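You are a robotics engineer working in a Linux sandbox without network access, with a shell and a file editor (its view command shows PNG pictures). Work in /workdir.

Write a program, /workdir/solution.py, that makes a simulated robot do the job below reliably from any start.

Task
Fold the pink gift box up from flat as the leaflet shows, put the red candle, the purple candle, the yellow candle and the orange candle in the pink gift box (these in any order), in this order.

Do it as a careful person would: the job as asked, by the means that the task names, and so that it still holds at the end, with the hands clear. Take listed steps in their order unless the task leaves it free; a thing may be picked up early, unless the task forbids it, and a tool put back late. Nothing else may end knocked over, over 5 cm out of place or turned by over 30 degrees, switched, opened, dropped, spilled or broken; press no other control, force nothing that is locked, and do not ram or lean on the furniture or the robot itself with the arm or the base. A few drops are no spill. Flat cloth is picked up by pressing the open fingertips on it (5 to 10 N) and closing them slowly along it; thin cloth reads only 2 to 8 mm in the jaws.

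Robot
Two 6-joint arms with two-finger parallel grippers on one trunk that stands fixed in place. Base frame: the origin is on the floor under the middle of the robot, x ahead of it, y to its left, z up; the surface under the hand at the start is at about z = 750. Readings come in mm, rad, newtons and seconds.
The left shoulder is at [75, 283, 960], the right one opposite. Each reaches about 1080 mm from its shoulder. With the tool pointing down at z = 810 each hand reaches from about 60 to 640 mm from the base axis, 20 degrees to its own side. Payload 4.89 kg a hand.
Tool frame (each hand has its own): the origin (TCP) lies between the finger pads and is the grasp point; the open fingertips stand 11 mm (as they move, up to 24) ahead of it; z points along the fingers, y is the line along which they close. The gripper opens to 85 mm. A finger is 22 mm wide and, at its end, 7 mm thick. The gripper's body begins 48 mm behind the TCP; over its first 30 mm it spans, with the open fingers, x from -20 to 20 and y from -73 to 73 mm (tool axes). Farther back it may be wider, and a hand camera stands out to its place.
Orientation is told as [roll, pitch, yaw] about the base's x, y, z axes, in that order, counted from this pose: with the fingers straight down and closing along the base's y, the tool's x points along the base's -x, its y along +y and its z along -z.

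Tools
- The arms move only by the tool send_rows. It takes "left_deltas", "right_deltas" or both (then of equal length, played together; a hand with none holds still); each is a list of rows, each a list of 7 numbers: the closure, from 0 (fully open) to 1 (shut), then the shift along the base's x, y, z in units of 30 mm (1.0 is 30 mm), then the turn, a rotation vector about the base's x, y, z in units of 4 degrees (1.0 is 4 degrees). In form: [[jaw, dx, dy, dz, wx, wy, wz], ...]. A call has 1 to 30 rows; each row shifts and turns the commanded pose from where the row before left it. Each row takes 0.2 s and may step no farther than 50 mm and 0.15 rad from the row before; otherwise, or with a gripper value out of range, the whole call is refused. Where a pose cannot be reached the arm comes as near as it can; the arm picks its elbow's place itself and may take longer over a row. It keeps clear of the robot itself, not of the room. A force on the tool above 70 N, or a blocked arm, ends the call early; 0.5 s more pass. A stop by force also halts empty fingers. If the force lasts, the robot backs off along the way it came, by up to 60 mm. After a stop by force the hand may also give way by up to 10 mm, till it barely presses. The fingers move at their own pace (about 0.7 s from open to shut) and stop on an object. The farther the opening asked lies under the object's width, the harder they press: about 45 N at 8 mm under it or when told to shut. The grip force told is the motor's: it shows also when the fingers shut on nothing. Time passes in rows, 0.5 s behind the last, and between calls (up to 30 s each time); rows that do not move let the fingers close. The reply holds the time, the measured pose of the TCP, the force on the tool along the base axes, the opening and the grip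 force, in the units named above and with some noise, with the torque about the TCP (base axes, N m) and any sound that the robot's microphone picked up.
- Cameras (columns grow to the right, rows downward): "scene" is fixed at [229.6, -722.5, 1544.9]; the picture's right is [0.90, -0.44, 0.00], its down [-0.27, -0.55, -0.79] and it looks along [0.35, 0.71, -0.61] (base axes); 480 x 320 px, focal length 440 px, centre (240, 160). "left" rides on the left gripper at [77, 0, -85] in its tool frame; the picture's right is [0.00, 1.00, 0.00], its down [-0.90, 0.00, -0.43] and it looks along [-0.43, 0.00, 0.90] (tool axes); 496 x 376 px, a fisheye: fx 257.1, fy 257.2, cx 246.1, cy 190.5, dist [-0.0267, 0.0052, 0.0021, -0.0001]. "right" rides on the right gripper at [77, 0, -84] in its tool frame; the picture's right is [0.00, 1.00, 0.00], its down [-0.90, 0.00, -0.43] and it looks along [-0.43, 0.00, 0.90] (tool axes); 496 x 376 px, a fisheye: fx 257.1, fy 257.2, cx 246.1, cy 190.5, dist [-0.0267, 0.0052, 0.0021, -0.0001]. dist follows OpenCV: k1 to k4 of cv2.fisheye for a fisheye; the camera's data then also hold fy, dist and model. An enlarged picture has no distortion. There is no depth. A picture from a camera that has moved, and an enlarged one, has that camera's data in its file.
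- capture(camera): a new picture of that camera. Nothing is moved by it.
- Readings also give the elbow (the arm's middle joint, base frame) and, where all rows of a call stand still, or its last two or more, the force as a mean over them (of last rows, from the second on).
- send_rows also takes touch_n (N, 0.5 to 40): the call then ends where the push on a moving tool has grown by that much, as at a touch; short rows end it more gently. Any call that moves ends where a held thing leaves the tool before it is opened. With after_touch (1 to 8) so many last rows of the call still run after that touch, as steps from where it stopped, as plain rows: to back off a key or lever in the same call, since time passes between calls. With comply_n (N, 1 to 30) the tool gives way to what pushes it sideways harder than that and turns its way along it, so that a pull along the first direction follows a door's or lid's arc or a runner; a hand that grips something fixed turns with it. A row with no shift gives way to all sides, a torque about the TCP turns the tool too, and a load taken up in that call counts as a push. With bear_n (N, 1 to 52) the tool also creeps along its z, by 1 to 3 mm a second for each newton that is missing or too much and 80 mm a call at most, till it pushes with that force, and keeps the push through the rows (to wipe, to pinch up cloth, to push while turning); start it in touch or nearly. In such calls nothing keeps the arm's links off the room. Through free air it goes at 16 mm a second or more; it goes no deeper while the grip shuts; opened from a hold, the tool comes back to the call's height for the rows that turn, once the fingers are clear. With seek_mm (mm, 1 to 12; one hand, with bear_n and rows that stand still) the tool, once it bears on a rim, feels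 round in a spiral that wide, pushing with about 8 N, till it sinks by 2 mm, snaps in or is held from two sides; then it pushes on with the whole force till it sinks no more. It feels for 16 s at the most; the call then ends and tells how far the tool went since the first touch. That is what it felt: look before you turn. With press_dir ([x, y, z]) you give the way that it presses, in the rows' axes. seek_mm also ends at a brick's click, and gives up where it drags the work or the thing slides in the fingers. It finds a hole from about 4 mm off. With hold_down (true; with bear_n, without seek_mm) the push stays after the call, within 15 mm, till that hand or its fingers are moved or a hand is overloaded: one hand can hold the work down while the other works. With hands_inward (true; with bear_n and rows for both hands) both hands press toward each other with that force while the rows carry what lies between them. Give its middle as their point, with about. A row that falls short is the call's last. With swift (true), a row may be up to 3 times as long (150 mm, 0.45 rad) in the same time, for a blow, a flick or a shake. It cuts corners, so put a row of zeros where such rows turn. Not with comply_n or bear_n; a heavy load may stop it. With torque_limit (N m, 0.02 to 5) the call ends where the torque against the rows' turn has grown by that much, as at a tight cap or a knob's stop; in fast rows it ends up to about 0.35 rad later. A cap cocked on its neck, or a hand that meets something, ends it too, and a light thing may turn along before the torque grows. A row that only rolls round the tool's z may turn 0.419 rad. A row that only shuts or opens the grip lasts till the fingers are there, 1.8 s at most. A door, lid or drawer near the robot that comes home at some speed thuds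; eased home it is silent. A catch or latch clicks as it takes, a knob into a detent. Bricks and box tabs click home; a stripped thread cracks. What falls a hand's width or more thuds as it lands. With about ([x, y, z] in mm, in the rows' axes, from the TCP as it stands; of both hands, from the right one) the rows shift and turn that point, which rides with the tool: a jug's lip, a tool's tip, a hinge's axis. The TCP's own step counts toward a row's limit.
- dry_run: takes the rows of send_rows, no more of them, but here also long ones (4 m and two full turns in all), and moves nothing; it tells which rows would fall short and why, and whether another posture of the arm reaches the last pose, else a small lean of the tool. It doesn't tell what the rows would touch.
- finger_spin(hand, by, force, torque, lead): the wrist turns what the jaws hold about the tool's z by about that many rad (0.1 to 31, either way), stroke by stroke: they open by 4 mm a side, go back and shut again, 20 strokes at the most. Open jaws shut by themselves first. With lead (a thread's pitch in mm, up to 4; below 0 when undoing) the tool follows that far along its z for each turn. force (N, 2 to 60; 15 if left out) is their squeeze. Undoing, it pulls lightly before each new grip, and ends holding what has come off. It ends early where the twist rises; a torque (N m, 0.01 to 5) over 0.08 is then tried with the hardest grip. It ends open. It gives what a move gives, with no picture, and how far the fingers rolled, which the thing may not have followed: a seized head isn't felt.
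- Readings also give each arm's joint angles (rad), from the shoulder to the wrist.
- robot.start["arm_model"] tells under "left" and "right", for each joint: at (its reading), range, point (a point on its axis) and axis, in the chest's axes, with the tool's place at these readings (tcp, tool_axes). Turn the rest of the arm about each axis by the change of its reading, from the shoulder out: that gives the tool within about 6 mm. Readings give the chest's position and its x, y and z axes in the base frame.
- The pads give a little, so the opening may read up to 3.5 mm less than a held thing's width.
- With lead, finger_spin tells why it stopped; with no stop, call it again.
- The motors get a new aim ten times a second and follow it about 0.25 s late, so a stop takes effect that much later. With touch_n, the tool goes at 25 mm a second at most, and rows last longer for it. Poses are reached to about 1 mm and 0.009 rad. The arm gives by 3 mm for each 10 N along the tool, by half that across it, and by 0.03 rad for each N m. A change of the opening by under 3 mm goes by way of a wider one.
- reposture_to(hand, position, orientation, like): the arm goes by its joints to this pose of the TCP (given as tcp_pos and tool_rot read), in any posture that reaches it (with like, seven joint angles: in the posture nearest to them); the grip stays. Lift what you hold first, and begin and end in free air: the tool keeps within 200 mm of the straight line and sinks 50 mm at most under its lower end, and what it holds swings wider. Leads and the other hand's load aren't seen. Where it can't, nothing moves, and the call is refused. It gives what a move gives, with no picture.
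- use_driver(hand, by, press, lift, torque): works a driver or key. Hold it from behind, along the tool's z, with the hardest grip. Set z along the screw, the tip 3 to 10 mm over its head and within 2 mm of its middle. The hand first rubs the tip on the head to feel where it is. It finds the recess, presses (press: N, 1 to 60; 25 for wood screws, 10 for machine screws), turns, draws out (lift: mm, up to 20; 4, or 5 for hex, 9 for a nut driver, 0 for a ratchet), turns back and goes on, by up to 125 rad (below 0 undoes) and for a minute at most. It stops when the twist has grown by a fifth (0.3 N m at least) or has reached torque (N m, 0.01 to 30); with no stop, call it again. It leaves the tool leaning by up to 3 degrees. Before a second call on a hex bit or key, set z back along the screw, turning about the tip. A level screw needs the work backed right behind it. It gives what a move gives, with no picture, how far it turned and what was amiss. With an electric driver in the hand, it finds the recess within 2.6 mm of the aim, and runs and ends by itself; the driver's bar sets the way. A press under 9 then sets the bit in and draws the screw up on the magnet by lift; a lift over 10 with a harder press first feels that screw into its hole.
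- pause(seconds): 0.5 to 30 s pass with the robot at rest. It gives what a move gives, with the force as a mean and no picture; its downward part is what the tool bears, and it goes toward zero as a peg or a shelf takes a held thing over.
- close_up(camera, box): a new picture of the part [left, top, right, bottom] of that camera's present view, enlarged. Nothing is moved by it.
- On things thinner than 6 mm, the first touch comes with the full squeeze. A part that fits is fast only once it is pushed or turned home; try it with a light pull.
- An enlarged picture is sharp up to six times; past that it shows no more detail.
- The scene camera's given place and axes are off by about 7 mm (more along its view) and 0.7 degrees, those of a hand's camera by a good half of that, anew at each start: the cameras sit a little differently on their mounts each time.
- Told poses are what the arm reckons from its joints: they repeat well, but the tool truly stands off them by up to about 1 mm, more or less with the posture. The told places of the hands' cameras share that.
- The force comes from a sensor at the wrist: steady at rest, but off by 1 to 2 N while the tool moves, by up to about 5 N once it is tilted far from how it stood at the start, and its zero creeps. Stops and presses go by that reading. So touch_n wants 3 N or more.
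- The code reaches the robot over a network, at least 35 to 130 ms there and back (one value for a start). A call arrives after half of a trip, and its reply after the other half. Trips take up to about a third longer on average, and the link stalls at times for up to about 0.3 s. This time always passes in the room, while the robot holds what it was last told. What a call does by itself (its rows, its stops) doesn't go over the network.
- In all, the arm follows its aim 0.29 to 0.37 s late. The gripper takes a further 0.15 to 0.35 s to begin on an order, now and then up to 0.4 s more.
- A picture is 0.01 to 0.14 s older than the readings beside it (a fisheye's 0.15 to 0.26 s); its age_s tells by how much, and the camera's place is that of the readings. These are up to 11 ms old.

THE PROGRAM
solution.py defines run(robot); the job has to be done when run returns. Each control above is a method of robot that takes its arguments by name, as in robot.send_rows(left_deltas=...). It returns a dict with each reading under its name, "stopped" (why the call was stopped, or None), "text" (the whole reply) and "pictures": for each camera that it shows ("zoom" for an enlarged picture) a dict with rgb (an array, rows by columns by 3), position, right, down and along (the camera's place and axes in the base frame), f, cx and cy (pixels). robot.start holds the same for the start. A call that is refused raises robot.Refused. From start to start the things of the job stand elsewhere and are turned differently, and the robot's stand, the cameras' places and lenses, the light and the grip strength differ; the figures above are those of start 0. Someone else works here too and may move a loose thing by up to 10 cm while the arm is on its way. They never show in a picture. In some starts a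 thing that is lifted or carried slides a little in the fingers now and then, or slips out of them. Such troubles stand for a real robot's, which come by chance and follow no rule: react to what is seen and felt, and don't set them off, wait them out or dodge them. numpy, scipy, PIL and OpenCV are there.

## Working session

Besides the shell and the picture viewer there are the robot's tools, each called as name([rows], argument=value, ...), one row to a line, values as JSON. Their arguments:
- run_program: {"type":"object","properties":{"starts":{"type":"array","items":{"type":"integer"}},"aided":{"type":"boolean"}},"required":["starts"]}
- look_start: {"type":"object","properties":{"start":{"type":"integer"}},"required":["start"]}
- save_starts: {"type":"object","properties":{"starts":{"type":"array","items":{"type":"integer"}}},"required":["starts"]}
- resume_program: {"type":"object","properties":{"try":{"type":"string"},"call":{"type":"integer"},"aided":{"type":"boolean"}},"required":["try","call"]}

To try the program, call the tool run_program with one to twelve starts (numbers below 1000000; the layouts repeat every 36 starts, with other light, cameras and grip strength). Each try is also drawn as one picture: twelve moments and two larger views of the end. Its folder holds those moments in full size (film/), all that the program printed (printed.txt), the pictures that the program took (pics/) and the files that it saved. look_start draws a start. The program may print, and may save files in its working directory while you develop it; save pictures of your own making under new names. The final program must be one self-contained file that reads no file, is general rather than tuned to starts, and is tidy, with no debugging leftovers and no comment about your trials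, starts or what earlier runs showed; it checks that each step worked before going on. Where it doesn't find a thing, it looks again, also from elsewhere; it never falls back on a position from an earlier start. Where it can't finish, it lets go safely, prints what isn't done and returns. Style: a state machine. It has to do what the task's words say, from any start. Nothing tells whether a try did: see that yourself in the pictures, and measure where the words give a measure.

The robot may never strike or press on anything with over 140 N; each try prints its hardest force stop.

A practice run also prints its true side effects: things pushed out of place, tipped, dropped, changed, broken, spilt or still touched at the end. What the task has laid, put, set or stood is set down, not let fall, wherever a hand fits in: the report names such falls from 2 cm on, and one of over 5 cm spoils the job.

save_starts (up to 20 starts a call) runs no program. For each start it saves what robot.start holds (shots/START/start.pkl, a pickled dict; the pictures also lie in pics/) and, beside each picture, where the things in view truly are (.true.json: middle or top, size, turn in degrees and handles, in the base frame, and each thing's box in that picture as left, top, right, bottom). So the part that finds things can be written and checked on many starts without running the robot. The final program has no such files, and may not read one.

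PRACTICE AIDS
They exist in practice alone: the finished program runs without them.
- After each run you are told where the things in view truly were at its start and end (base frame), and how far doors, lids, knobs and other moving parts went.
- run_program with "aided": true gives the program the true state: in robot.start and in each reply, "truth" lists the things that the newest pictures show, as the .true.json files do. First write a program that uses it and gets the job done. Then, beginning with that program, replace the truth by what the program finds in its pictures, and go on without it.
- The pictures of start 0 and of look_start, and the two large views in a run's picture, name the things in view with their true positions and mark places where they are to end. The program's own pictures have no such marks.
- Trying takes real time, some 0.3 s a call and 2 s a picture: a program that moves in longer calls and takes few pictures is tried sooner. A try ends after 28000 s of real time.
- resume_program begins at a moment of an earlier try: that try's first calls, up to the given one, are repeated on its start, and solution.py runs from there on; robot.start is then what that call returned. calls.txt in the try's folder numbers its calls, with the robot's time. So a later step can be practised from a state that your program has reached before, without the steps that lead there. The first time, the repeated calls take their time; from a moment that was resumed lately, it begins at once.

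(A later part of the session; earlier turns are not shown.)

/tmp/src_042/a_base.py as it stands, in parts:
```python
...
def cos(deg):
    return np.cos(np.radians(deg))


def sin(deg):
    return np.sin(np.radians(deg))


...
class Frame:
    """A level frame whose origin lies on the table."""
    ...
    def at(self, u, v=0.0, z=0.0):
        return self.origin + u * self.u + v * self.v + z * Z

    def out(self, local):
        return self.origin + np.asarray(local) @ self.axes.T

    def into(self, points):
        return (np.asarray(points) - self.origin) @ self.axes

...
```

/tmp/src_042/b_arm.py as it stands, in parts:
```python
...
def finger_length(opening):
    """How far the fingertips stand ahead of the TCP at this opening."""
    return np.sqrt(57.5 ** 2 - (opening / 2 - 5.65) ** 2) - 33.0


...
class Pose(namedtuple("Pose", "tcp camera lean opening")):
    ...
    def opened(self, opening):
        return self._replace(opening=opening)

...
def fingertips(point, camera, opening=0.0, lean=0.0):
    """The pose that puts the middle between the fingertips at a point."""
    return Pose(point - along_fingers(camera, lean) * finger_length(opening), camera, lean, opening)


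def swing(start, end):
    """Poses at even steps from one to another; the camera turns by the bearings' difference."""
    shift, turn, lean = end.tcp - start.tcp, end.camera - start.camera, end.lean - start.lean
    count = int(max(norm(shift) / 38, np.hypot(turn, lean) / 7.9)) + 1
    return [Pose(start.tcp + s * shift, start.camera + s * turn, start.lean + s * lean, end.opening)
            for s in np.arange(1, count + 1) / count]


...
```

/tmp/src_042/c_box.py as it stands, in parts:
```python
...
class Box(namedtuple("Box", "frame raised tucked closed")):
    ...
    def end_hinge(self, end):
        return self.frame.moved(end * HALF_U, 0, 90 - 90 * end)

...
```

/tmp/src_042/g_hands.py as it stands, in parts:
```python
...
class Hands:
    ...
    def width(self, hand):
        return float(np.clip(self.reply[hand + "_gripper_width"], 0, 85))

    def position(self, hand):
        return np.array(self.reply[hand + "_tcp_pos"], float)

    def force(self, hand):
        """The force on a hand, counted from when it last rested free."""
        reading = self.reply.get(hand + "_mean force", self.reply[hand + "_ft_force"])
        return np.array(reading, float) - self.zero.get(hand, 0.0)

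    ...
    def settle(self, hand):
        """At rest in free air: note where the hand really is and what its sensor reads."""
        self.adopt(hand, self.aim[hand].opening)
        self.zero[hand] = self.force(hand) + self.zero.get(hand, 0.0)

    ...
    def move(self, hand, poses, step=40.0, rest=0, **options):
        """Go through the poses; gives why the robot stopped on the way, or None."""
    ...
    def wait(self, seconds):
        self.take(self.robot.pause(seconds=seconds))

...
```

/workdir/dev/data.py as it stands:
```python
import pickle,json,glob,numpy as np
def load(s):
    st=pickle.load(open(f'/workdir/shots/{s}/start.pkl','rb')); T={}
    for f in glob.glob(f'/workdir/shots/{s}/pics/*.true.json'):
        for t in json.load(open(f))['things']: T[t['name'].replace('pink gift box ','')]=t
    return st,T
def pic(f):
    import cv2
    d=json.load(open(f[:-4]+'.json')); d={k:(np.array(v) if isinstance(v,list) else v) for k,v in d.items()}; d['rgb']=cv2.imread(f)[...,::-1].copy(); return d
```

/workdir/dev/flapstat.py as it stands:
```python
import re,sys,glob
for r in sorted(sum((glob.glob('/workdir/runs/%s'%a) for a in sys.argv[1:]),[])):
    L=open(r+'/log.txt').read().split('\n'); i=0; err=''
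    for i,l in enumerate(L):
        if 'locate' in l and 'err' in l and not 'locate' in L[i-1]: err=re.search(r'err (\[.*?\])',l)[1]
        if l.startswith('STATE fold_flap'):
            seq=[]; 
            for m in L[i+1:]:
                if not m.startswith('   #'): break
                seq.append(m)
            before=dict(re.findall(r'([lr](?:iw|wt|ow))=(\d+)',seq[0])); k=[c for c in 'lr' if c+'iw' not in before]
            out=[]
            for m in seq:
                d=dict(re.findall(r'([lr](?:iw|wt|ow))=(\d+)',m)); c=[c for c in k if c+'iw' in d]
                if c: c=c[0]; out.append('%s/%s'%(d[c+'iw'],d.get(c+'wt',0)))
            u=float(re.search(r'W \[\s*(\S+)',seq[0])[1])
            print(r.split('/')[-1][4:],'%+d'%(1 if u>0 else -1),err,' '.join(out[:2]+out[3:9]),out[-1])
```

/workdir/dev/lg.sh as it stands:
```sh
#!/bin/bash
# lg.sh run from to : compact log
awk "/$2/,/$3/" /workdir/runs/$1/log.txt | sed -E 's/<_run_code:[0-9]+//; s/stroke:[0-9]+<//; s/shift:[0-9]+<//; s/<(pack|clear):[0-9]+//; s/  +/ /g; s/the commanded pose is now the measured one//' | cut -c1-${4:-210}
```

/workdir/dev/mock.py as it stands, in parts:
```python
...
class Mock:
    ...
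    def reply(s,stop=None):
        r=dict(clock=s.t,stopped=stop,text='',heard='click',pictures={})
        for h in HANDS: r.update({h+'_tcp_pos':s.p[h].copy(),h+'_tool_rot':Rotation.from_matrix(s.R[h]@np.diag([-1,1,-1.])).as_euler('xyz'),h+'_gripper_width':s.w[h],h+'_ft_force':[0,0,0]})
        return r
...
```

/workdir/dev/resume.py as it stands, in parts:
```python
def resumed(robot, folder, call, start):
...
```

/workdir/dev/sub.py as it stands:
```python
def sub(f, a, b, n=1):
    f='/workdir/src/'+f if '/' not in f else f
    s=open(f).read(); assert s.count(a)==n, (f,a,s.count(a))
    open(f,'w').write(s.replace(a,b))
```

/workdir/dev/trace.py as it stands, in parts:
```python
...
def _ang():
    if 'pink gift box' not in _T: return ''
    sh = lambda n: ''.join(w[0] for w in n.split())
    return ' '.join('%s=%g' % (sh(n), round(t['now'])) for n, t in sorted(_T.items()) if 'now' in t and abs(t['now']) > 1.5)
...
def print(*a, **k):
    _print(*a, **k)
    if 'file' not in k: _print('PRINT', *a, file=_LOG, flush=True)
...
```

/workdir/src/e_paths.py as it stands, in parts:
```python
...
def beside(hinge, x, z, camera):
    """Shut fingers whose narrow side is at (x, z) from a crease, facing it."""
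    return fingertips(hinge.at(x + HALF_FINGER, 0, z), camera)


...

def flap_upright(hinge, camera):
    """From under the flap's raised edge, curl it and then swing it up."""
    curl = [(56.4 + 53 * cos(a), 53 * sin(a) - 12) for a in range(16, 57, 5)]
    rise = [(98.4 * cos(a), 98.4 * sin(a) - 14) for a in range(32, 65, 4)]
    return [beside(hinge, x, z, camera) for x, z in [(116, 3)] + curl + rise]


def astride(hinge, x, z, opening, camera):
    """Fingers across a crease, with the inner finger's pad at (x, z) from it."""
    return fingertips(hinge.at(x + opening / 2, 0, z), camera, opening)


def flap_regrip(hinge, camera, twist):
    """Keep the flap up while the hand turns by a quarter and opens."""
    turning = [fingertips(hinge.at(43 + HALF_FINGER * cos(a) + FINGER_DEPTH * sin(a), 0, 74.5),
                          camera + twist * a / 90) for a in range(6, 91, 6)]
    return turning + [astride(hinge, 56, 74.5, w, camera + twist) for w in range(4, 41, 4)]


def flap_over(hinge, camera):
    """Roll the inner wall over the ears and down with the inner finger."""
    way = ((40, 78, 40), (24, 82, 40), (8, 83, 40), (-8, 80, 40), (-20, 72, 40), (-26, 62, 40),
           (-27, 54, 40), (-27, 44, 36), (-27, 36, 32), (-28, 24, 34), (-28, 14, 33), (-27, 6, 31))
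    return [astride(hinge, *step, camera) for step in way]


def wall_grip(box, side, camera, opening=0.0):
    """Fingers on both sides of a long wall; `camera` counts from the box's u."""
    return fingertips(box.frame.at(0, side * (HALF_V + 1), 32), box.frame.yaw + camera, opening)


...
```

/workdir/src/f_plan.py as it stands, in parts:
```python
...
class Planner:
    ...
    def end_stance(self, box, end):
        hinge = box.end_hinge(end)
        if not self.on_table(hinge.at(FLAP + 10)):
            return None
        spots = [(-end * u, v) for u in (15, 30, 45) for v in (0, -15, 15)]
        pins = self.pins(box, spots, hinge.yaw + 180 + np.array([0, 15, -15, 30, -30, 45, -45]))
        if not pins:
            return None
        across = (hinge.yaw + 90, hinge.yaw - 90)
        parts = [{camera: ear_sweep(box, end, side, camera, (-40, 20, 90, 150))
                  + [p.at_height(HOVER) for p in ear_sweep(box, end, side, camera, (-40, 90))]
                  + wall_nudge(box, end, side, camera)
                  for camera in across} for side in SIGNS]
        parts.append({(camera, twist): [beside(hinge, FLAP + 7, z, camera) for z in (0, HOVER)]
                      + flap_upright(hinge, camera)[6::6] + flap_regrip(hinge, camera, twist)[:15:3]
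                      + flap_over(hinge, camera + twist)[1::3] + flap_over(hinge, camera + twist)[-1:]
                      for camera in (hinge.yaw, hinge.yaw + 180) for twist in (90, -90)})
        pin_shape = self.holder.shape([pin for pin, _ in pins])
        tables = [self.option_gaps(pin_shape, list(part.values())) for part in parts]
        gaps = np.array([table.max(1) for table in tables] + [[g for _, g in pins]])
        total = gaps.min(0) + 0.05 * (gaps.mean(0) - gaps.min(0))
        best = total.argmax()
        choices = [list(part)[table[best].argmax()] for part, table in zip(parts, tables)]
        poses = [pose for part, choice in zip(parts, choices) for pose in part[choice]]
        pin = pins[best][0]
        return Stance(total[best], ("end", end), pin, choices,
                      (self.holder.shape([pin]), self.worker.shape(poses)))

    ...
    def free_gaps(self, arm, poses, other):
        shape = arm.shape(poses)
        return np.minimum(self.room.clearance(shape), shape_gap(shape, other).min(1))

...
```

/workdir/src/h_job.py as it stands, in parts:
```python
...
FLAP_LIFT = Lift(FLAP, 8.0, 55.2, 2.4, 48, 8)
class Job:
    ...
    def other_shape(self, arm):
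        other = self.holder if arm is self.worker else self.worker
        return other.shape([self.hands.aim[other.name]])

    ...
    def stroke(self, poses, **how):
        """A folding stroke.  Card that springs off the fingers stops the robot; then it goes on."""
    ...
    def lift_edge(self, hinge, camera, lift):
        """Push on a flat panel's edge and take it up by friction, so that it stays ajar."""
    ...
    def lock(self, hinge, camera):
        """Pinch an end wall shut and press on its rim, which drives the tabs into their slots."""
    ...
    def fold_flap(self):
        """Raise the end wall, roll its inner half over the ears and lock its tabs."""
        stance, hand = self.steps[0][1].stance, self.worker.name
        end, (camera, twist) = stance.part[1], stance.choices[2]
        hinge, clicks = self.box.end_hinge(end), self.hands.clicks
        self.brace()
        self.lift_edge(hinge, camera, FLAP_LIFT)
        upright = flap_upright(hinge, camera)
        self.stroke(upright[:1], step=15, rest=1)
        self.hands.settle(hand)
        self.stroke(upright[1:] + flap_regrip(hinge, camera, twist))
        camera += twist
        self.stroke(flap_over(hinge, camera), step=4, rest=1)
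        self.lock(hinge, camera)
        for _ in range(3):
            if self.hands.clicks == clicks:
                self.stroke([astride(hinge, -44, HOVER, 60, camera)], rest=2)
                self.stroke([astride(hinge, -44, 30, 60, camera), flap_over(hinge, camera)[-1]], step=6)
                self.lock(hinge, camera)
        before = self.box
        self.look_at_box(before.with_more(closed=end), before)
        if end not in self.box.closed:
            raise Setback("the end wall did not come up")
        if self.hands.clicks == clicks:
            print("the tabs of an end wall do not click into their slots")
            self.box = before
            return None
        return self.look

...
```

```bash
cd /workdir; python dev/flapstat.py '054_start*' | cut -c1-120 | head -40; dev/lg.sh 054_start59 "STATE fold_flap" "STATE finish" 200 | head -40
```

```text
start59 -1 [ 2.9 -1.6] 15/34 10/50 10/81 32/81 32/82 32/82 32/82 32/82 77/105
start60 -1 [ 0.6 -0.1] 15/32 10/42 9/43 59/98 108/72 102/77 101/78 101/78 90/90
start60 +1 [-0.1 -1.2] 15/32 2/12 12/39 11/36 10/39 56/99 108/72 101/78 86/93
start61 -1 [-0.2 -0.3] 16/31 3/12 13/43 12/40 13/43 57/99 108/72 103/76 86/93
start61 +1 [ 0.1 -1.5] 15/33 10/47 10/62 59/98 109/71 101/78 100/79 100/79 88/91
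start62 -1 [0.5 0.7] 15/33 2/12 13/44 12/45 13/56 59/98 109/71 102/77 90/89
start62 +1 [-1.7  2.2] 15/32 11/48 10/80 27/85 23/88 23/88
start63 +1 [-0.5  0.1] 15/32 12/40 10/37 59/98 109/71 102/77 102/77 101/78 90/89
start63 -1 [-0.4  0.2] 15/30 10/47 10/65 59/98 109/71 103/76 103/76 103/76 92/88
start64 -1 [-0.9  0.1] 16/31 3/12 13/41 12/38 13/42 57/99 108/73 101/78 87/92
start64 +1 [ 0.8 -1. ] 15/33 2/13 13/45 12/44 13/56 59/98 108/72 102/77 92/88
start65 -1 [ 0.6 -0.5] 15/30 13/40 10/38 58/99 109/72 102/77 102/77 102/77 90/89
start65 +1 [ 0.3 -1.4] 16/30 2/11 12/45 13/48 12/61 58/98 108/72 102/78 87/92
start66 -1 [-0.4  0.6] 15/31 13/43 12/44 58/98 108/72 102/77 101/78 101/78 89/91
start66 +1 [-0.7 -0.6] 16/31 2/12 13/47 13/50 13/64 58/98 109/72 102/77 89/90
start67 +1 [-0.2  0.4] 15/34 2/13 12/37 10/34 10/37 60/98 110/70 102/77 89/90
start67 -1 [-0.3 -0.1] 15/29 12/38 11/38 58/99 109/71 102/78 101/78 101/78 89/90
start68 -1 [0.8 0.5] 15/34 12/45 12/60 58/98 109/71 103/76 103/76 102/77 86/93
start68 +1 [-0.2 -0. ] 16/33 3/13 12/44 12/48 12/62 59/98 108/72 102/77 92/88
start71 +1 [ 0.8 -1.6] 16/33 3/13 13/41 12/37 11/38 59/98 108/72 102/77 91/88
start71 -1 [-0.7  1.7] 15/33 10/48 10/59 59/98 109/71 102/77 102/77 102/77 90/89
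start91 +1 [-1.3 -0.5] 16/32 2/11 13/41 12/40 13/44 58/99 109/71 102/77 89/90
start91 -1 [1.8 1.1] 16/31 2/11 13/39 11/35 11/38 61/98 109/72 102/77 90/90
STATE fold_flap #100 t262
 #101 t271.2 travel:1278<lift_edge:1524<fold_flap:1613 W [-122. 46.9 179.2] [ 0. -0.1 -0. ] w0.0 H [ 1.6 0.2 37.2] bw=86 fw=89 lbe=-13 lfe=-22 rbe=82 rfe=84 
 #102 t275.6 travel:1278<lift_edge:1524<fold_flap:1613 W [-227.1 0.5 103.6] [-0.3 0.1 -0.3] w0.0 H [ 0.7 0.7 37.2] bw=86 fw=89 lbe=-13 lfe=-22 rbe=82 rfe=84 
 #103 t277.9 lift_edge:1525<fold_flap:1613 W [-226.8 0.6 29.9] [ 0.2 -0.3 0. ] w0.0 H [ 0.9 0.5 37.5] bw=86 fw=89 lbe=-13 lfe=-22 rbe=82 rfe=84 
 #104 t280.0 lift_edge:1527<fold_flap:1613 W [-227.3 -0.2 24.5] [-1.3 1.1 2.6] w0.0 H [ 1. 0.1 37.3] bw=86 fw=89 lbe=-13 lfe=-22 rbe=82 rfe=84 
 #105 t281.1 lift_edge:1532<fold_flap:1613 W [-227.6 -0.2 24.5] [-0. 0.7 0.6] w0.0 H [ 1. 0.5 37.3] bw=86 fw=89 lbe=-13 lfe=-22 rbe=82 rfe=84 
 #106 t283.4 lift_edge:1533<fold_flap:1613 W [-218.8 0.1 24.4] [-0.2 -0.2 -0.1] w0.0 H [ 0.8 0.4 37.6] bw=86 fw=89 lbe=-12 lfe=-22 rbe=82 rfe=84 
 #107 t285.1 load:1197<lift_edge:1534 W [-217.7 0.2 24.2] [ 1.6 -1.7 -0.5] w0.0 H [ 0.6 0.4 37.6] bw=86 fw=89 lbe=-12 lfe=-22 rbe=82 rfe=84 
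 #108 t286.6 load:1197<lift_edge:1534 W [-217.6 0.3 24.1] [ 3.6 -6. -0.5] w0.0 H [ 0.6 0.6 37.6] bw=86 fw=89 lbe=-12 lfe=-22 rbe=82 rfe=84 
 #109 t291.3 lift_edge:1540<fold_flap:1613 W [-199.3 0.3 68.1] [ 2.7 -4. 1.9] w0.0 H [ 0.6 0.7 37.3] bw=86 fw=89 lbe=-12 lfe=-22 rbe=82 rfe=84 riw=15 rwt=34 
 #110 t292.6 lift_edge:1542<fold_flap:1613 W [-226.4 0.4 72.6] [-0.3 0.5 -0.7] w0.0 H [ 0.7 0.9 38. ] bw=86 fw=89 lbe=-12 lfe=-22 rbe=82 rfe=84 rwt=13 
 #111 t294.3 fold_flap:1615 W [-225. 0.6 27. ] [-0.1 0.1 0.1] w0.0 H [ 0.7 0.3 37.1] bw=86 fw=89 lbe=-12 lfe=-22 rbe=82 rfe=84 rwt=13 
 #112 t299.4 fold_flap:1617 W [-156.8 -0.2 98.7] [ 0.1 -1.8 -0.1] w0.0 H [ 0.6 0.6 37.3] bw=86 fw=89 lbe=-12 lfe=-22 rbe=82 rfe=84 riw=10 row=30 rwt=50 
 #113 t304.4 fold_flap:1617 W [-175. -0. 96.8] [ 0. -0.9 0.5] w40.3 H [ 0.4 1. 37.6] bw=86 fw=89 lbe=-12 lfe=-22 rbe=82 rfe=84 riw=10 row=23 rwt=56 
 #114 t309.7 fold_flap:1619 W [-101.7 -0.4 97.1] [ 0. -1.3 1.5] w40.3 H [ 0.4 0.9 37.2] bw=84 fw=86 lbe=-12 lfe=-22 rbe=85 rfe=86 riw=10 row=62 rwt=81 
 #115 t313.9 fold_flap:1619 W [-90.8 -1.7 78.5] [-4.4 0.7 13.8] w33.3 H [-0.6 0.2 2.5] bw=86 fw=86 lbe=-12 lfe=-22 rbe=87 rfe=87 riw=32 row=67 rwt=81 STOP stopped in row 19 (right hand): the force on 
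 #116 t316.4 load:1197<stroke:1515 W [-90.6 -1.9 78.6] [-1.5 2. 9.2] w30.8 H [-3.7 4.6 20.1] bw=86 fw=86 lbe=-12 lfe=-22 rbe=87 rfe=87 riw=32 row=67 rwt=82 
 #117 t318.6 load:1197<stroke:1515 W [-90.6 -1.9 78.6] [-1.2 2. 9.2] w30.8 H [-0.3 0.7 26.6] bw=86 fw=86 lbe=-12 lfe=-22 rbe=87 rfe=87 riw=32 row=67 rwt=82 
 #118 t320.2 load:1197<stroke:1515 W [-90.6 -1.9 78.7] [-0.7 1.7 8.9] w30.5 H [-1.7 2.3 32.5] bw=86 fw=86 lbe=-12 lfe=-22 rbe=87 rfe=87 riw=32 row=67 rwt=82 
 #119 t321.9 load:1197<stroke:1515 W [-90.6 -1.9 78.7] [-0.6 1.7 8.8] w30.5 H [-0.7 0.9 35.2] bw=86 fw=86 lbe=-12 lfe=-22 rbe=87 rfe=87 riw=32 row=67 rwt=82 
 #120 t323.5 load:1197<stroke:1515 W [-90.6 -1.9 78.7] [-0.6 1.6 8.7] w30.5 H [-1.1 1.2 36.7] bw=86 fw=86 lbe=-12 lfe=-22 rbe=87 rfe=87 riw=32 row=67 rwt=82 
 #121 t327.2 fold_flap:1619 W [-91.6 -2.3 48.5] [ 0. -5.6 45. ] w85.0 H [ 0.1 0.5 35.6] bw=87 fw=87 lbe=-12 lfe=-22 rbe=99 rfe=99 riw=37 row=69 rwt=77 
 #122 t339.3 lock:1599<fold_flap:1620 W [-95.6 -2.2 40. ] [-0.6 3.6 28.4] w85.0 H [-0.5 0.9 36. ] bw=88 fw=88 lbe=-12 lfe=-22 rbe=99 rfe=100 riw=37 row=71 rwt=77 
 #123 t346.7 lock:1600<fold_flap:1620 W [-96.2 -2.3 40.2] [ 2.8 1.7 27.1] w85.0 H [-0.9 0.3 36. ] bw=87 fw=90 lbe=-12 lfe=-22 rbe=88 rfe=101 riw=69 row=76 rwt=53 
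 #124 t348.1 lock:1601<fold_flap:1620 W [-97.4 -0.3 68.8] [ 1. -3. 4.7] w47.6 H [0.8 0.6 1.5] bw=87 fw=88 lbe=-12 lfe=-22 rbe=86 rfe=84 riw=50 row=40 rwt=73 STOP stopped in row 4 (right hand): the hel
 #125 t350.8 load:1197<stroke:1515 W [-97.7 -0.2 72.4] [-0.4 -4.3 10.2] w23.2 H [-3. 5.2 19.9] bw=88 fw=88 lbe=-12 lfe=-22 rbe=85 rfe=84 riw=46 row=37 rwt=78 
 #126 t352.9 load:1197<stroke:1515 W [-97.7 -0.2 72.4] [ 0.2 -4.2 9.9] w23.2 H [-0.5 0.1 29. ] bw=88 fw=88 lbe=-12 lfe=-22 rbe=85 rfe=84 riw=46 row=37 rwt=78 
 #127 t354.6 load:1197<stroke:1515 W [-97.7 -0.2 72.4] [ 0.6 -4.2 9.6] w22.7 H [-0.7 2.4 33.3] bw=88 fw=88 lbe=-12 lfe=-22 rbe=85 rfe=84 riw=46 row=37 rwt=78 
 #128 t356.1 load:1197<stroke:1515 W [-97.7 -0.2 72.4] [ 0.7 -4.1 9.6] w22.7 H [-0.3 -0.3 34.1] bw=88 fw=88 lbe=-12 lfe=-22 rbe=85 rfe=84 riw=46 row=37 rwt=78 
 #129 t357.6 load:1197<stroke:1515 W [-97.6 -0.3 72.4] [ 0.8 -4.1 9.5] w22.7 H [-0.6 -0.3 35.4] bw=88 fw=88 lbe=-12 lfe=-22 rbe=85 rfe=84 riw=46 row=37 rwt=78 
 #130 t358.9 lock:1601<fold_flap:1620 W [-93.2 0.2 90. ] [-0.4 0. 1.1] w18.8 H [-0.5 2. 3. ] bw=86 fw=87 lbe=-12 lfe=-22 rbe=82 rfe=84 riw=44 row=44 rwt=58 STOP stopped in row 2 (right hand): the held
 #131 t361.4 load:1197<stroke:1515 W [-92.9 0.6 90.5] [0. 0.1 0.3] w19.9 H [-3.7 2.9 18.8] bw=86 fw=87 lbe=-12 lfe=-22 rbe=82 rfe=84 riw=44 row=44 rwt=58 
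 #132 t363.5 load:1197<stroke:1515 W [-93.1 0.4 90.5] [ 0.2 -0. 0.2] w19.9 H [-0.6 1.4 29. ] bw=86 fw=87 lbe=-12 lfe=-22 rbe=82 rfe=84 riw=44 row=44 rwt=57 
 #133 t365.2 load:1197<stroke:1515 W [-93. 0.4 90.6] [ 0.1 -0. 0.2] w19.9 H [-1.5 2.3 33.5] bw=86 fw=87 lbe=-12 lfe=-22 rbe=82 rfe=84 riw=44 row=44 rwt=57 
 #134 t366.7 load:1197<stroke:1515 W [-93.1 0.5 90.6] [0.1 0.1 0.3] w19.9 H [-0.9 -1.5 34.4] bw=86 fw=87 lbe=-12 lfe=-22 rbe=82 rfe=84 riw=44 row=44 rwt=57 
 #135 t368.2 load:1197<stroke:1515 W [-93.1 0.5 90.6] [ 0. -0.1 0.2] w19.9 H [-0.1 -0.1 35.9] bw=86 fw=87 lbe=-12 lfe=-22 rbe=82 rfe=84 riw=43 row=44 rwt=57 
 #136 t369.1 lock:1601<fold_flap:1620 W [-94.5 0.6 96.8] [-0.2 0. -0.7] w19.9 H [ 0.2 0.1 35.4] bw=86 fw=87 lbe=-12 lfe=-22 rbe=82 rfe=84 riw=40 row=45 rwt=52 
 #137 t370.6 lock:1602<fold_flap:1620 W [-92.7 0. 91.7] [ 1.1 -2. 2.9] w10.4 H [ 0. 0. 35.7] bw=86 fw=87 lbe=-12 lfe=-22 rbe=82 rfe=84 riw=42 row=45 rwt=59 
 #138 t373.9 lock:1603<fold_flap:1620 W [-94.4 0.2 77.4] [ 1.7 -6.1 9.3] w10.4 H [ 0.4 0. 35.6] bw=86 fw=87 lbe=-12 lfe=-22 rbe=83 rfe=84 riw=40 row=33 rwt=83 
 #139 t375.8 load:1197<lock:1604 W [-96.3 -0.1 74.8] [ 2.5 -4. 11.7] w10.4 H [ 0.2 0.1 35.7] bw=89 fw=89 lbe=-12 lfe=-22 rbe=84 rfe=84 riw=41 row=30 rwt=86 
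```

```bash
cd /workdir; grep -n "STATE\|PRINT" runs/054_start62/log.txt | cut -c1-100 | head -50; grep -c STATE runs/054_start62/log.txt
```

```text
2:STATE survey #0 t0
11:STATE decide #7 t18
13:STATE pin #7 t18
25:STATE fold_wall #17 t45
46:STATE look #35 t94
51:STATE decide #38 t104
53:STATE pin #38 t104
64:STATE fold_wall #47 t126
86:STATE look #66 t172
92:STATE decide #70 t184
94:STATE pin #70 t184
105:STATE fold_ears #79 t207
135:STATE fold_flap #104 t271
163:STATE look #129 t343
168:STATE decide #132 t354
170:STATE drag #132 t354
181:STATE look #141 t376
185:STATE decide #143 t380
187:STATE pin #143 t380
199:STATE fold_ears #153 t406
216:STATE fold_flap #165 t444
235:PRINT setback in fold_flap: left hand: stopped in row 9 (right hand): the held thing left the to
236:STATE recover #183 t497
239:STATE look #185 t502
244:STATE decide #188 t510
246:STATE pin #188 t510
257:STATE look #197 t534
262:STATE decide #200 t543
264:STATE pin #200 t543
275:STATE look #209 t566
281:STATE decide #213 t577
283:STATE pin #213 t577
295:STATE look #223 t601
300:STATE decide #226 t610
302:STATE pin #226 t610
313:STATE look #235 t632
318:STATE decide #238 t641
320:STATE pin #238 t641
331:STATE look #247 t663
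336:STATE decide #250 t671
338:STATE pin #250 t671
348:STATE look #258 t693
353:STATE decide #261 t702
355:STATE pin #261 t702
366:STATE look #270 t725
371:STATE decide #273 t734
373:STATE pin #273 t734
384:STATE look #282 t757
390:STATE decide #286 t768
392:STATE pin #286 t768
261
```

```bash
cd /workdir; sed -n 216,262p runs/054_start62/log.txt | sed -E 's/<_run_code:[0-9]+//; s/stroke:[0-9]+<//; s/shift:[0-9]+<//; s/  +/ /g' | cut -c1-220; python - <<'EOF'
import re,glob
for r in sorted(glob.glob('/workdir/runs/054_start*')+glob.glob('/workdir/runs/046_start*')):
    L=open(r+'/log.txt').read().split('\n')
    for i,l in enumerate(L):
        if l.startswith('STATE fold_flap'):
            seq=[]
            for m in L[i+1:]:
                if not m.startswith('   #'): break
                seq.append(m)
            before=dict(re.findall(r'([lr](?:iw|wt|ow))=(\d+)',seq[0])); out=[]
            for m in seq:
                if 'lift_edge' in m or 'lock' in m or 'travel' in m: continue
                d=dict(re.findall(r'([lr](?:iw|wt|ow))=(\d+)',m)); c=[c for c in 'lr' if c+'ow' in d and c+'ow' not in before]
                if c: c=c[0]; out.append('%s/%s/%s'%(d.get(c+'ow'),d.get(c+'wt',0),d.get(c+'iw',0)))
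            print(r[-11:],' '.join(out[:4]))
EOF
```

```text
STATE fold_flap #165 t444
 #166 t451.1 travel:1278<lift_edge:1524<fold_flap:1613 W [225.2 -1.3 104.8] [-0.6 0.4 0.1] w0.0 H [ 0.3 1.8 36.8] bw=90 fw=86 lbe=90 lfe=90 liw=91 low=89 lwt=89 rbe=85 rfe=85 
 #167 t453.4 lift_edge:1525<fold_flap:1613 W [225.1 -1.6 30.4] [-0.4 0.2 0.2] w0.0 H [ 0.2 1. 36.8] bw=90 fw=86 lbe=90 lfe=90 liw=91 low=89 lwt=89 rbe=85 rfe=85 
 #168 t455.6 lift_edge:1527<fold_flap:1613 W [227.9 0.3 23.8] [-0.4 0.3 0.6] w0.0 H [ 0.3 1. 36.7] bw=90 fw=86 lbe=90 lfe=90 liw=91 low=89 lwt=89 rbe=85 rfe=85 
 #169 t457.2 lift_edge:1530<fold_flap:1613 W [228. 0.6 23.8] [-2. 1. 2.6] w0.0 H [ 0.5 0.9 36.6] bw=90 fw=86 lbe=90 lfe=90 liw=91 low=89 lwt=89 rbe=85 rfe=85 
 #170 t458.3 lift_edge:1532<fold_flap:1613 W [228. 0.4 23.8] [-0.7 0.4 0.5] w0.0 H [ 0.1 1.1 37.2] bw=90 fw=86 lbe=90 lfe=90 liw=91 low=89 lwt=89 rbe=85 rfe=85 
 #171 t460.7 lift_edge:1533<fold_flap:1613 W [218.9 0.5 23.8] [-0.5 -0.2 0.3] w0.0 H [ 0.2 1. 36.6] bw=90 fw=86 lbe=90 lfe=90 liw=91 low=89 lwt=89 rbe=85 rfe=85 
 #172 t462.4 load:1197<lift_edge:1534 W [217.8 0.4 23.9] [ 0.7 -2.8 -0.3] w0.0 H [-0. 1.4 36.7] bw=90 fw=86 lbe=90 lfe=90 liw=91 low=89 lwt=89 rbe=85 rfe=85 
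 #173 t464.0 load:1197<lift_edge:1534 W [217.7 0.3 24. ] [ 0.8 -5.5 -0.3] w0.0 H [-0.1 1.5 36.8] bw=90 fw=86 lbe=90 lfe=90 liw=91 low=89 lwt=89 rbe=85 rfe=85 
 #174 t465.5 load:1197<lift_edge:1534 W [217.5 0.4 23.9] [-2.1 -8.7 0.8] w0.0 H [ 0.2 1.6 36.6] bw=90 fw=86 lbe=90 lfe=90 liw=91 low=89 lwt=89 rbe=85 rfe=85 
 #175 t467.1 load:1197<lift_edge:1534 W [217.5 0.3 24.3] [ 1. -8.5 -0.8] w0.0 H [-0.1 1.8 36.7] bw=90 fw=86 lbe=90 lfe=90 liw=91 low=89 lwt=89 rbe=85 rfe=85 
 #176 t471.8 lift_edge:1540<fold_flap:1613 W [200. 0.5 67.3] [ 1. -5.3 1.6] w0.0 H [ 0. 1.8 36.6] bw=90 fw=86 lbe=90 lfe=90 liw=91 low=89 lwt=89 rbe=85 rfe=85 riw=15 row=2 rwt=32 
 #177 t473.2 lift_edge:1542<fold_flap:1613 W [226.6 -0.3 72.3] [0.3 0.7 0.1] w0.0 H [ 0. 2. 37.2] bw=90 fw=86 lbe=90 lfe=90 liw=91 low=89 lwt=89 rbe=85 rfe=85 rwt=12 
 #178 t474.8 fold_flap:1615 W [225.4 0. 26.7] [-0.1 0.1 -0. ] w0.0 H [-0.3 2.1 36.8] bw=90 fw=86 lbe=90 lfe=90 liw=91 low=89 lwt=89 rbe=85 rfe=85 rwt=12 
 #179 t479.9 fold_flap:1617 W [157.4 -0.2 99.4] [-1.2 -0.8 -0.4] w0.0 H [ 0.2 1.2 36.3] bw=90 fw=86 lbe=90 lfe=90 liw=91 low=89 lwt=89 rbe=85 rfe=85 riw=11 row=30 rwt=48 
 #180 t484.9 fold_flap:1617 W [174.9 0.1 97.9] [-0.3 -0.9 0.4] w39.6 H [ 0.6 1.3 36.8] bw=90 fw=86 lbe=90 lfe=90 liw=91 low=89 lwt=89 rbe=85 rfe=85 riw=9 row=25 rwt=55 
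 #181 t490.2 fold_flap:1619 W [101.9 -0.6 97.4] [ 0.4 -1.2 0.9] w39.6 H [ 0.1 1.4 37.2] bw=90 fw=86 lbe=90 lfe=90 liw=91 low=89 lwt=89 rbe=85 rfe=86 riw=10 row=62 rwt=80 
 #182 t494.7 fold_flap:1619 W [87.4 1.2 78.2] [-4.9 0.3 11.9] w31.7 H [-2.6 2.2 6. ] bw=90 fw=86 lbe=90 lfe=90 liw=91 low=89 lwt=89 rbe=88 rfe=89 riw=27 row=68 rwt=85 STOP stopped in row 20 (right hand): the force on the
 #183 t497.1 load:1197<stroke:1515 W [87.4 2.1 78.2] [-3. 2.3 9. ] w30.8 H [-1.6 3.3 18. ] bw=90 fw=86 lbe=90 lfe=90 liw=91 low=89 lwt=89 rbe=88 rfe=87 riw=23 row=69 rwt=88 STOP stopped in row 9 (right hand): the held th
PRINT setback in fold_flap: left hand: stopped in row 9 (right hand): the held thing left the tool; the commanded pose is now the measured one
STATE recover #183 t497
 #184 t499.1 let_go:1733<recover:1736 W [ 86.6 1.8 143.9] [ 0.2 0.2 -0.5] w30.8 H [0.2 0.8 2.2] bw=90 fw=86 lbe=90 lfe=90 liw=91 low=89 lwt=89 rbe=88 rfe=85 riw=12 row=69 rwt=47 
 #185 t501.8 let_go:1733<recover:1736 W [ 86.6 1.9 143.6] [-0.3 0.2 -0.5] w30.8 H [ 0.4 -0.4 -0.7] bw=90 fw=86 lbe=90 lfe=90 liw=91 low=89 lwt=89 rbe=86 rfe=85 riw=12 row=36 rwt=47 
STATE look #185 t502
 #186 t507.3 travel:1278<withdraw:1284<look:1387 W [ 86.5 2. 143.7] [-0.3 0.2 0.3] w30.8 H [ 0.9 -0. -0.1] bw=90 fw=86 lbe=90 lfe=90 liw=91 low=89 lwt=89 rbe=86 rfe=85 riw=12 row=36 rwt=47 
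 #187 t510.4 travel:1278<view:1316<view_box:1325 W [ -0.2 47.3 254.9] [-0.4 0. -0.2] w0.0 H [ 0.8 -0.1 -0.1] bw=90 fw=86 lbe=90 lfe=90 liw=91 low=89 lwt=89 rbe=86 rfe=85 riw=12 row=36 rwt=47 
 candles r[ 101. -144.]e1 p[192. -71.]e2 y[ 136. -690.]e4 o[ 227. -661.]e2
 locate [-1, 1] [(-1, -1), (-1, 1), (1, -1), (1, 1)] [-1] [ 785.3 -323.9 268.6] ang [88. 94.9] n 82 score 16712 err [-1. 4.7] -0.6 age 0 
STATE decide #188 t510
 plan ('end', 1) c21 move [0. 0. 0.] None pin [-15. 0. 9.1] cam -165 lean 35 [] real 0.1
STATE pin #188 t510
 #189 t513.3 travel:1278<view:1316<view_box:1325 W [ -1. 47.3 254.6] [ 0. 0.5 -0.2] w0.0 H [ 0.9 -0.1 0.1] bw=90 fw=86 lbe=90 lfe=90 liw=91 low=89 lwt=89 rbe=86 rfe=85 riw=12 row=36 rwt=47 
 #190 t519.8 travel:1278<press:1479<pin:1496 W [ -0.4 46.9 254.8] [-0.1 -0.7 0.1] w0.0 H [-0.1 0.7 -0.7] bw=90 fw=86 lbe=90 lfe=90 liw=91 low=89 lwt=89 rbe=86 rfe=85 riw=12 row=36 rwt=47 
 #191 t524.0 press:1480<pin:1496 W [ -0.5 46.9 254.8] [-0.3 -0.3 -0.2] w0.0 H [-0. 0.4 -0.2] bw=90 fw=86 lbe=90 lfe=90 liw=91 low=89 lwt=89 rbe=86 rfe=85 riw=12 row=36 rwt=47 
 #192 t526.5 press:1482<pin:1496 W [ -0.6 46.4 255.3] [-0.1 -0.6 -0.4] w0.0 H [-5. 3.4 17.1] bw=90 fw=86 lbe=90 lfe=90 liw=91 low=89 lwt=89 rbe=86 rfe=85 riw=12 row=36 rwt=47 
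 #193 t528.7 load:1197<press:1483 W [ -0.7 46.2 255.5] [-0.2 -0.7 -0.2] w0.0 H [-3.1 2.1 27.8] bw=90 fw=86 lbe=90 lfe=90 liw=91 low=89 lwt=89 rbe=86 rfe=85 riw=12 row=36 rwt=47 
 #194 t530.5 load:1197<press:1483 W [ -0.7 46.1 255.5] [-0.1 -0.5 -0.4] w0.0 H [-0.9 0.2 31.6] bw=90 fw=86 lbe=90 lfe=90 liw=91 low=89 lwt=89 rbe=86 rfe=85 riw=12 row=36 rwt=47 
 #195 t532.2 load:1197<press:1483 W [ -0.7 46. 255.6] [-0.3 -0.4 -0.3] w0.0 H [-1.2 0.6 34.1] bw=90 fw=86 lbe=90 lfe=90 liw=91 low=89 lwt=89 rbe=86 rfe=85 riw=12 row=36 rwt=47 
 #196 t533.8 load:1197<press:1483 W [ -0.7 46. 255.7] [-0.3 -0.3 -0.2] w0.0 H [-1.6 0.8 35.7] bw=90 fw=86 lbe=90 lfe=90 liw=91 low=89 lwt=89 rbe=86 rfe=85 riw=12 row=36 rwt=47 
 candles r[ 101. -144.]e1 p[192. -71.]e1 y[ 136. -690.]e4 o[ 227. -661.]e2
 locate [-1, 1] [(-1, -1), (-1, 1), (1, -1), (1, 1)] [-1] [ 786.5 -296.8 268.4] ang [88.5 94.9] n 56 score 13616 err [26.1 4.2] -0.4 age 0 
STATE look #197 t534
 #198 t541.0 travel:1278<withdraw:1284<look:1387 W [ 26.1 46.8 254.9] [ 0.1 0.7 -0.7] w0.0 H [ 0.3 -1.2 0.5] bw=90 fw=86 lbe=90 lfe=90 liw=91 low=89 lwt=89 rbe=86 rfe=85 riw=12 row=36 rwt=47 
 #199 t542.7 travel:1278<view:1316<view_box:1325 W [ -0.4 47. 254.5] [-0.2 -0.5 -0.4] w0.0 H [ 0.9 -0.7 0.2] bw=90 fw=86 lbe=90 lfe=90 liw=91 low=89 lwt=89 rbe=86 rfe=85 riw=12 row=36 rwt=47 
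 candles r[ 101. -144.]e1 p[191. -72.]e2 y[ 136. -690.]e4 o[ 227. -661.]e2
 locate [-1, 1] [(-1, -1), (-1, 1), (1, -1), (1, 1)] [-1] [ 784.9 -322.9 268.5] ang [88.2 94.8] n 82 score 17385 err [-1. 4.1] -0.5 age 0 
STATE decide #200 t543
046_start36 36/20/35 42/18/32 90/20/34 89/97/58
046_start36 39/25/26 44/22/24 90/26/25 90/99/57
046_start40 36/24/29 43/21/25 90/24/27 90/98/58
046_start40 39/36/14 44/33/12 90/36/12 90/99/58
046_start41 36/31/23 41/29/21 90/31/21 90/99/58
046_start41 34/42/14 36/43/14 79/56/14 89/98/60
046_start43 34/30/28 38/29/27 82/36/29 89/98/59
046_start43 35/28/28 42/24/25 90/26/26 90/99/57
046_start44 39/26/25 46/22/21 90/27/24 90/99/58
046_start44 33/45/13 34/47/13 79/59/13 89/98/58
046_start46 40/17/33 46/14/28 90/18/33 89/98/60
046_start46 37/22/31 43/20/28 90/22/29 89/98/60
046_start48 38/21/31 43/18/28 90/22/30 89/98/60
046_start48 36/30/24 41/27/22 90/28/21 90/99/58
046_start49 36/24/32 42/21/28 90/24/29 90/99/58
046_start49 36/39/14 41/37/13 90/39/12 90/99/58
046_start50 35/27/28 41/24/25 90/26/25 90/98/60
046_start50 37/25/29 44/21/25 90/24/26 90/99/57
046_start55 38/16/38 44/14/35 90/16/37 89/98/58
046_start55 37/14/40 44/12/35 90/15/39 90/17/135
046_start56 36/23/31 42/21/29 90/23/30 89/98/58
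046_start56 36/31/24 42/28/21 90/30/22 90/99/57
046_start57 34/21/36 40/18/32 90/20/35 89/98/61
046_start57 38/18/36 43/16/34 90/19/37 89/98/57
054_start59 30/50/10 23/56/10 62/81/10 67/81/32
054_start60 36/42/10 40/40/9 89/43/9 89/98/59
054_start60 38/39/12 42/36/11 90/39/10 90/99/56
054_start61 34/43/13 40/40/12 88/43/13 90/99/57
054_start61 33/47/10 35/48/9 78/62/10 89/98/59
054_start62 33/44/13 36/45/12 80/56/13 89/98/59
054_start62 30/48/11 25/55/9 62/80/10 68/85/27
054_start63 36/40/12 41/37/11 90/37/10 90/98/59
054_start63 33/47/10 33/50/10 76/65/10 89/98/59
054_start64 36/41/13 40/38/12 89/42/13 90/99/57
054_start64 34/45/13 36/44/12 81/56/13 89/98/59
054_start65 36/40/13 41/37/12 90/38/10 90/99/58
054_start65 33/45/12 34/48/13 78/61/12 89/98/58
054_start66 35/43/13 39/41/11 88/44/12 89/98/58
054_start66 32/47/13 32/50/13 75/64/13 89/98/58
054_start67 38/37/12 44/34/10 90/37/10 89/98/60
054_start67 37/38/12 43/34/11 90/38/11 90/99/58
054_start68 33/45/12 35/46/12 79/60/12 89/98/58
054_start68 33/44/12 34/48/12 77/62/12 89/98/59
054_start71 36/41/13 41/37/12 90/38/11 90/98/59
054_start71 33/48/10 35/48/10 79/59/10 89/98/59
054_start91 35/41/13 38/40/12 88/44/13 90/99/58
054_start91 36/39/13 42/35/11 90/38/11 89/98/61
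```

```bash
cd /workdir; cat > /tmp/ed.py <<'EOF'
exec(open('/workdir/dev/sub.py').read())
s=open('/workdir/src/e_paths.py').read()
a=s.index('def flap_upright('); b=s.index('def wall_grip(')
s=s[:a]+'''def flap_upright(hinge, camera):
    """From under the flap's raised edge, curl it and then swing it up without slipping on it."""
    curl = [(56.4 + 53 * cos(a), 53 * sin(a) - 12) for a in range(16, 57, 5)]
    rise = [(98.4 * cos(a), 98.4 * sin(a) - 14) for a in range(32, 65, 4)]
    over = [(86 * cos(a), 86 * sin(a)) for a in range(64, 105, 4)]
    return [beside(hinge, x, z, camera) for x, z in [(116, 3)] + curl + rise + over]


def astride(hinge, x, z, opening, camera):
    """Fingers across a crease, with the inner finger's pad at (x, z) from it."""
    return fingertips(hinge.at(x + opening / 2, 0, z), camera, opening)


def flap_regrip(hinge, camera, twist):
    """Back away from the standing flap, turn the hand by a quarter and open it."""
    back = [beside(hinge, x, z, camera) for x, z in ((0, 85), (25, 83), (50, 78), (78, 72))]
    return back + swing(back[-1], astride(hinge, 89, 70, 0, camera + twist))


def flap_over(hinge, camera):
    """Roll the inner wall over the ears and down with the inner finger."""
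    way = ((76, 70, 40), (56, 71, 40), (40, 74, 40), (24, 77, 40), (8, 79, 40), (-8, 78, 40),
           (-20, 72, 40), (-26, 62, 40), (-27, 54, 40), (-27, 44, 36), (-27, 36, 32), (-28, 24, 34),
           (-28, 14, 33), (-27, 6, 31))
    return [astride(hinge, *step, camera) for step in way]


'''+s[b:]
open('/workdir/src/e_paths.py','w').write(s)
EOF
python /tmp/ed.py
cat > /tmp/x0.py <<'EOF'


def flap_test(robot, folder, state, start, end, twist, lift=False):
    j = resumed(robot, folder, state, start); H = j.hands; hand = j.worker.name
    hinge = j.box.end_hinge(end); cam = H.aim[hand].camera; inward = -hinge.u
    H.aim[hand] = H.aim[hand].opened(0); H.aim[j.holder.name] = H.aim[j.holder.name].opened(0)
    H.settle(hand)
    j.pressing = 38 * Z; H.zero[j.holder.name] = 0 * Z
    out = []
    def show(tag):
        p = hinge.into(H.position(hand)); f = H.force(hand) @ hinge.axes
        a = dict(x.split('=') for x in _ang().split())
        out.append('%s(%.0f,%.0f)F%.0f,%.0f %s/%s/%s%s' % (tag, p[0], p[2] - finger_length(H.width(hand)), f[0], f[2], a.get(SIDE + 'ow', 0), a.get(SIDE + 'wt', 0), a.get(SIDE + 'iw', 0), H.reply.get('heard') or ''))
    if lift:
        j.lift_edge(hinge, cam, FLAP_LIFT); show('lift')
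    upright = flap_upright(hinge, cam)
    H.move(hand, upright[:1], step=15, rest=1); H.settle(hand)
    for a in (upright[1:19], upright[19:24], upright[24:]):
        H.move(hand, a, rest=1); show('u')
    H.wait(2); show('hold')
    back = flap_regrip(hinge, cam, twist)
    H.move(hand, back[:2], step=10, rest=1); show('b')
    H.move(hand, back[2:], step=10, rest=1); show('b')
    cam += twist
    over = flap_over(hinge, cam)
    H.move(hand, over[:1], rest=2); show('open')
    for i in range(1, len(over), 2):
        H.move(hand, over[i:i + 2], step=4, rest=0); show('o')
    j.lock(hinge, cam); show('end%d' % H.clicks)
    print(' '.join(out))
EOF
cat /tmp/x0.py - > /tmp/x1.py <<'EOF'
SIDE = 'r'
def run(robot):
    flap_test(robot, '054_start59', 100, 59, -1, TW)
EOF
python - <<'EOF'
import re
for run,a,b in (('054_start59',111,113),('054_start62',178,180),('046_start55',185,187)):
    import json,glob
    print(run, open('/workdir/runs/%s/calls.txt'%run).read().split('\n')[a-1:b])
EOF
cat dev/common.py | head -40
```

```text
054_start59 ['111 294.3 s send_rows', '112 299.4 s send_rows', '113 304.4 s send_rows']
054_start62 ['178 474.8 s send_rows', '179 479.9 s send_rows', '180 484.9 s send_rows']
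046_start55 ['185 474.7 s send_rows', '186 479.8 s send_rows', '187 484.7 s send_rows']
import sys,pickle,glob,time; sys.path.insert(0,'/workdir/dev')
for f in sorted(glob.glob('/workdir/src/*.py')): exec(compile(open(f).read(),f,'exec'))
from data import load,pic
np.set_printoptions(precision=1,suppress=True,linewidth=200)
def save(ims,cols):
    ims=list(ims)+[ims[0]*0]*(-len(ims)%cols)
    cv2.imwrite('/tmp/a.png',np.vstack([np.hstack(ims[i:i+cols]) for i in range(0,len(ims),cols)])[...,::-1])
import os
def cap(run, call):
    """picture file of the capture with this call number"""
    R='/workdir/runs/%s/'%run
    calls=[int(l.split()[0]) for l in open(R+'calls.txt') if 'capture' in l]
    files=sorted(f for f in os.listdir(R+'pics') if f.endswith('.png') and not f.startswith('000'))
    assert len(files)==len(calls),(len(files),len(calls))
    return pic(R+'pics/'+files[calls.index(call)])
def state(run, call):
    st=pickle.load(open('/workdir/runs/%s/state_%d.pkl'%(run,call),'rb')); F=lambda p:Frame(p,p[2])
    room=Room(F(st['desk']),F(st['leaflet'])); room.candles=st['candles']
    return room, Box(F(st['box'][0]),*st['box'][1:]), st['mounts']
PAL=np.array([(128,128,128),(200,190,160),(255,170,190),(160,90,90),(255,0,0),(130,0,200),(255,220,0),(255,120,0),(150,110,40),(0,200,200),(0,0,0)],np.uint8)
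def draw(P,box,im=None,col=(0,255,0)):
    im=(P.data['rgb'] if im is None else im).copy()
    for o in P.project(box.frame.out(box_outlines(box))): cv2.polylines(im,[(o*8).astype('i4')],True,col,1,cv2.LINE_AA,3)
    return im
```

```bash
cd /workdir; cat > /tmp/ed.py <<'EOF'
exec(open('/workdir/dev/sub.py').read())
sub('f_plan.py','''                      + flap_upright(hinge, camera)[6::6] + flap_regrip(hinge, camera, twist)[:15:3]
                      + flap_over(hinge, camera + twist)[1::3] + flap_over(hinge, camera + twist)[-1:]
''','''                      + flap_upright(hinge, camera)[5::6] + flap_regrip(hinge, camera, twist)[3::3]
                      + flap_over(hinge, camera + twist)[1::3]
''')
sub('h_job.py','''        self.stroke(upright[1:] + flap_regrip(hinge, camera, twist))
        camera += twist
        self.stroke(flap_over(hinge, camera), step=4, rest=1)
''','''        self.stroke(upright[1:], rest=10)
        self.stroke(flap_regrip(hinge, camera, twist), step=10)
        camera += twist
        over = flap_over(hinge, camera)
        self.stroke(over[:1], rest=3)
        self.stroke(over[1:], step=4, rest=1)
''')
sub('h_job.py','''self.stroke([astride(hinge, -44, 30, 60, camera), flap_over(hinge, camera)[-1]], step=6)''','''self.stroke([astride(hinge, -44, 30, 60, camera), over[-1]], step=6)''')
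sub('/tmp/x0.py','''    out = []
''','''    out = []
    twist = max((90, -90), key=lambda t: j.planner.free_gaps(j.worker, flap_regrip(hinge, cam, t) + flap_over(hinge, cam + t), j.other_shape(j.worker))[3:-7].min())
''')
sub('/tmp/x0.py','end, twist, lift','end, lift')
EOF
python /tmp/ed.py
cat /tmp/x0.py - > /tmp/x1.py <<'EOF'
SIDE = 'r'
def run(robot):
    flap_test(robot, '054_start59', 100, 59, -1)
EOF
dev/build.sh dev/resume.py /tmp/x1.py; python - <<'EOF'
exec(open('/workdir/dev/common.py').read())
h=Frame((0,0),0)
print(len(flap_upright(h,0)),len(flap_regrip(h,0,90)),len(flap_over(h,0)))
EOF
```

```text
1892 solution.py
30 16 14
```

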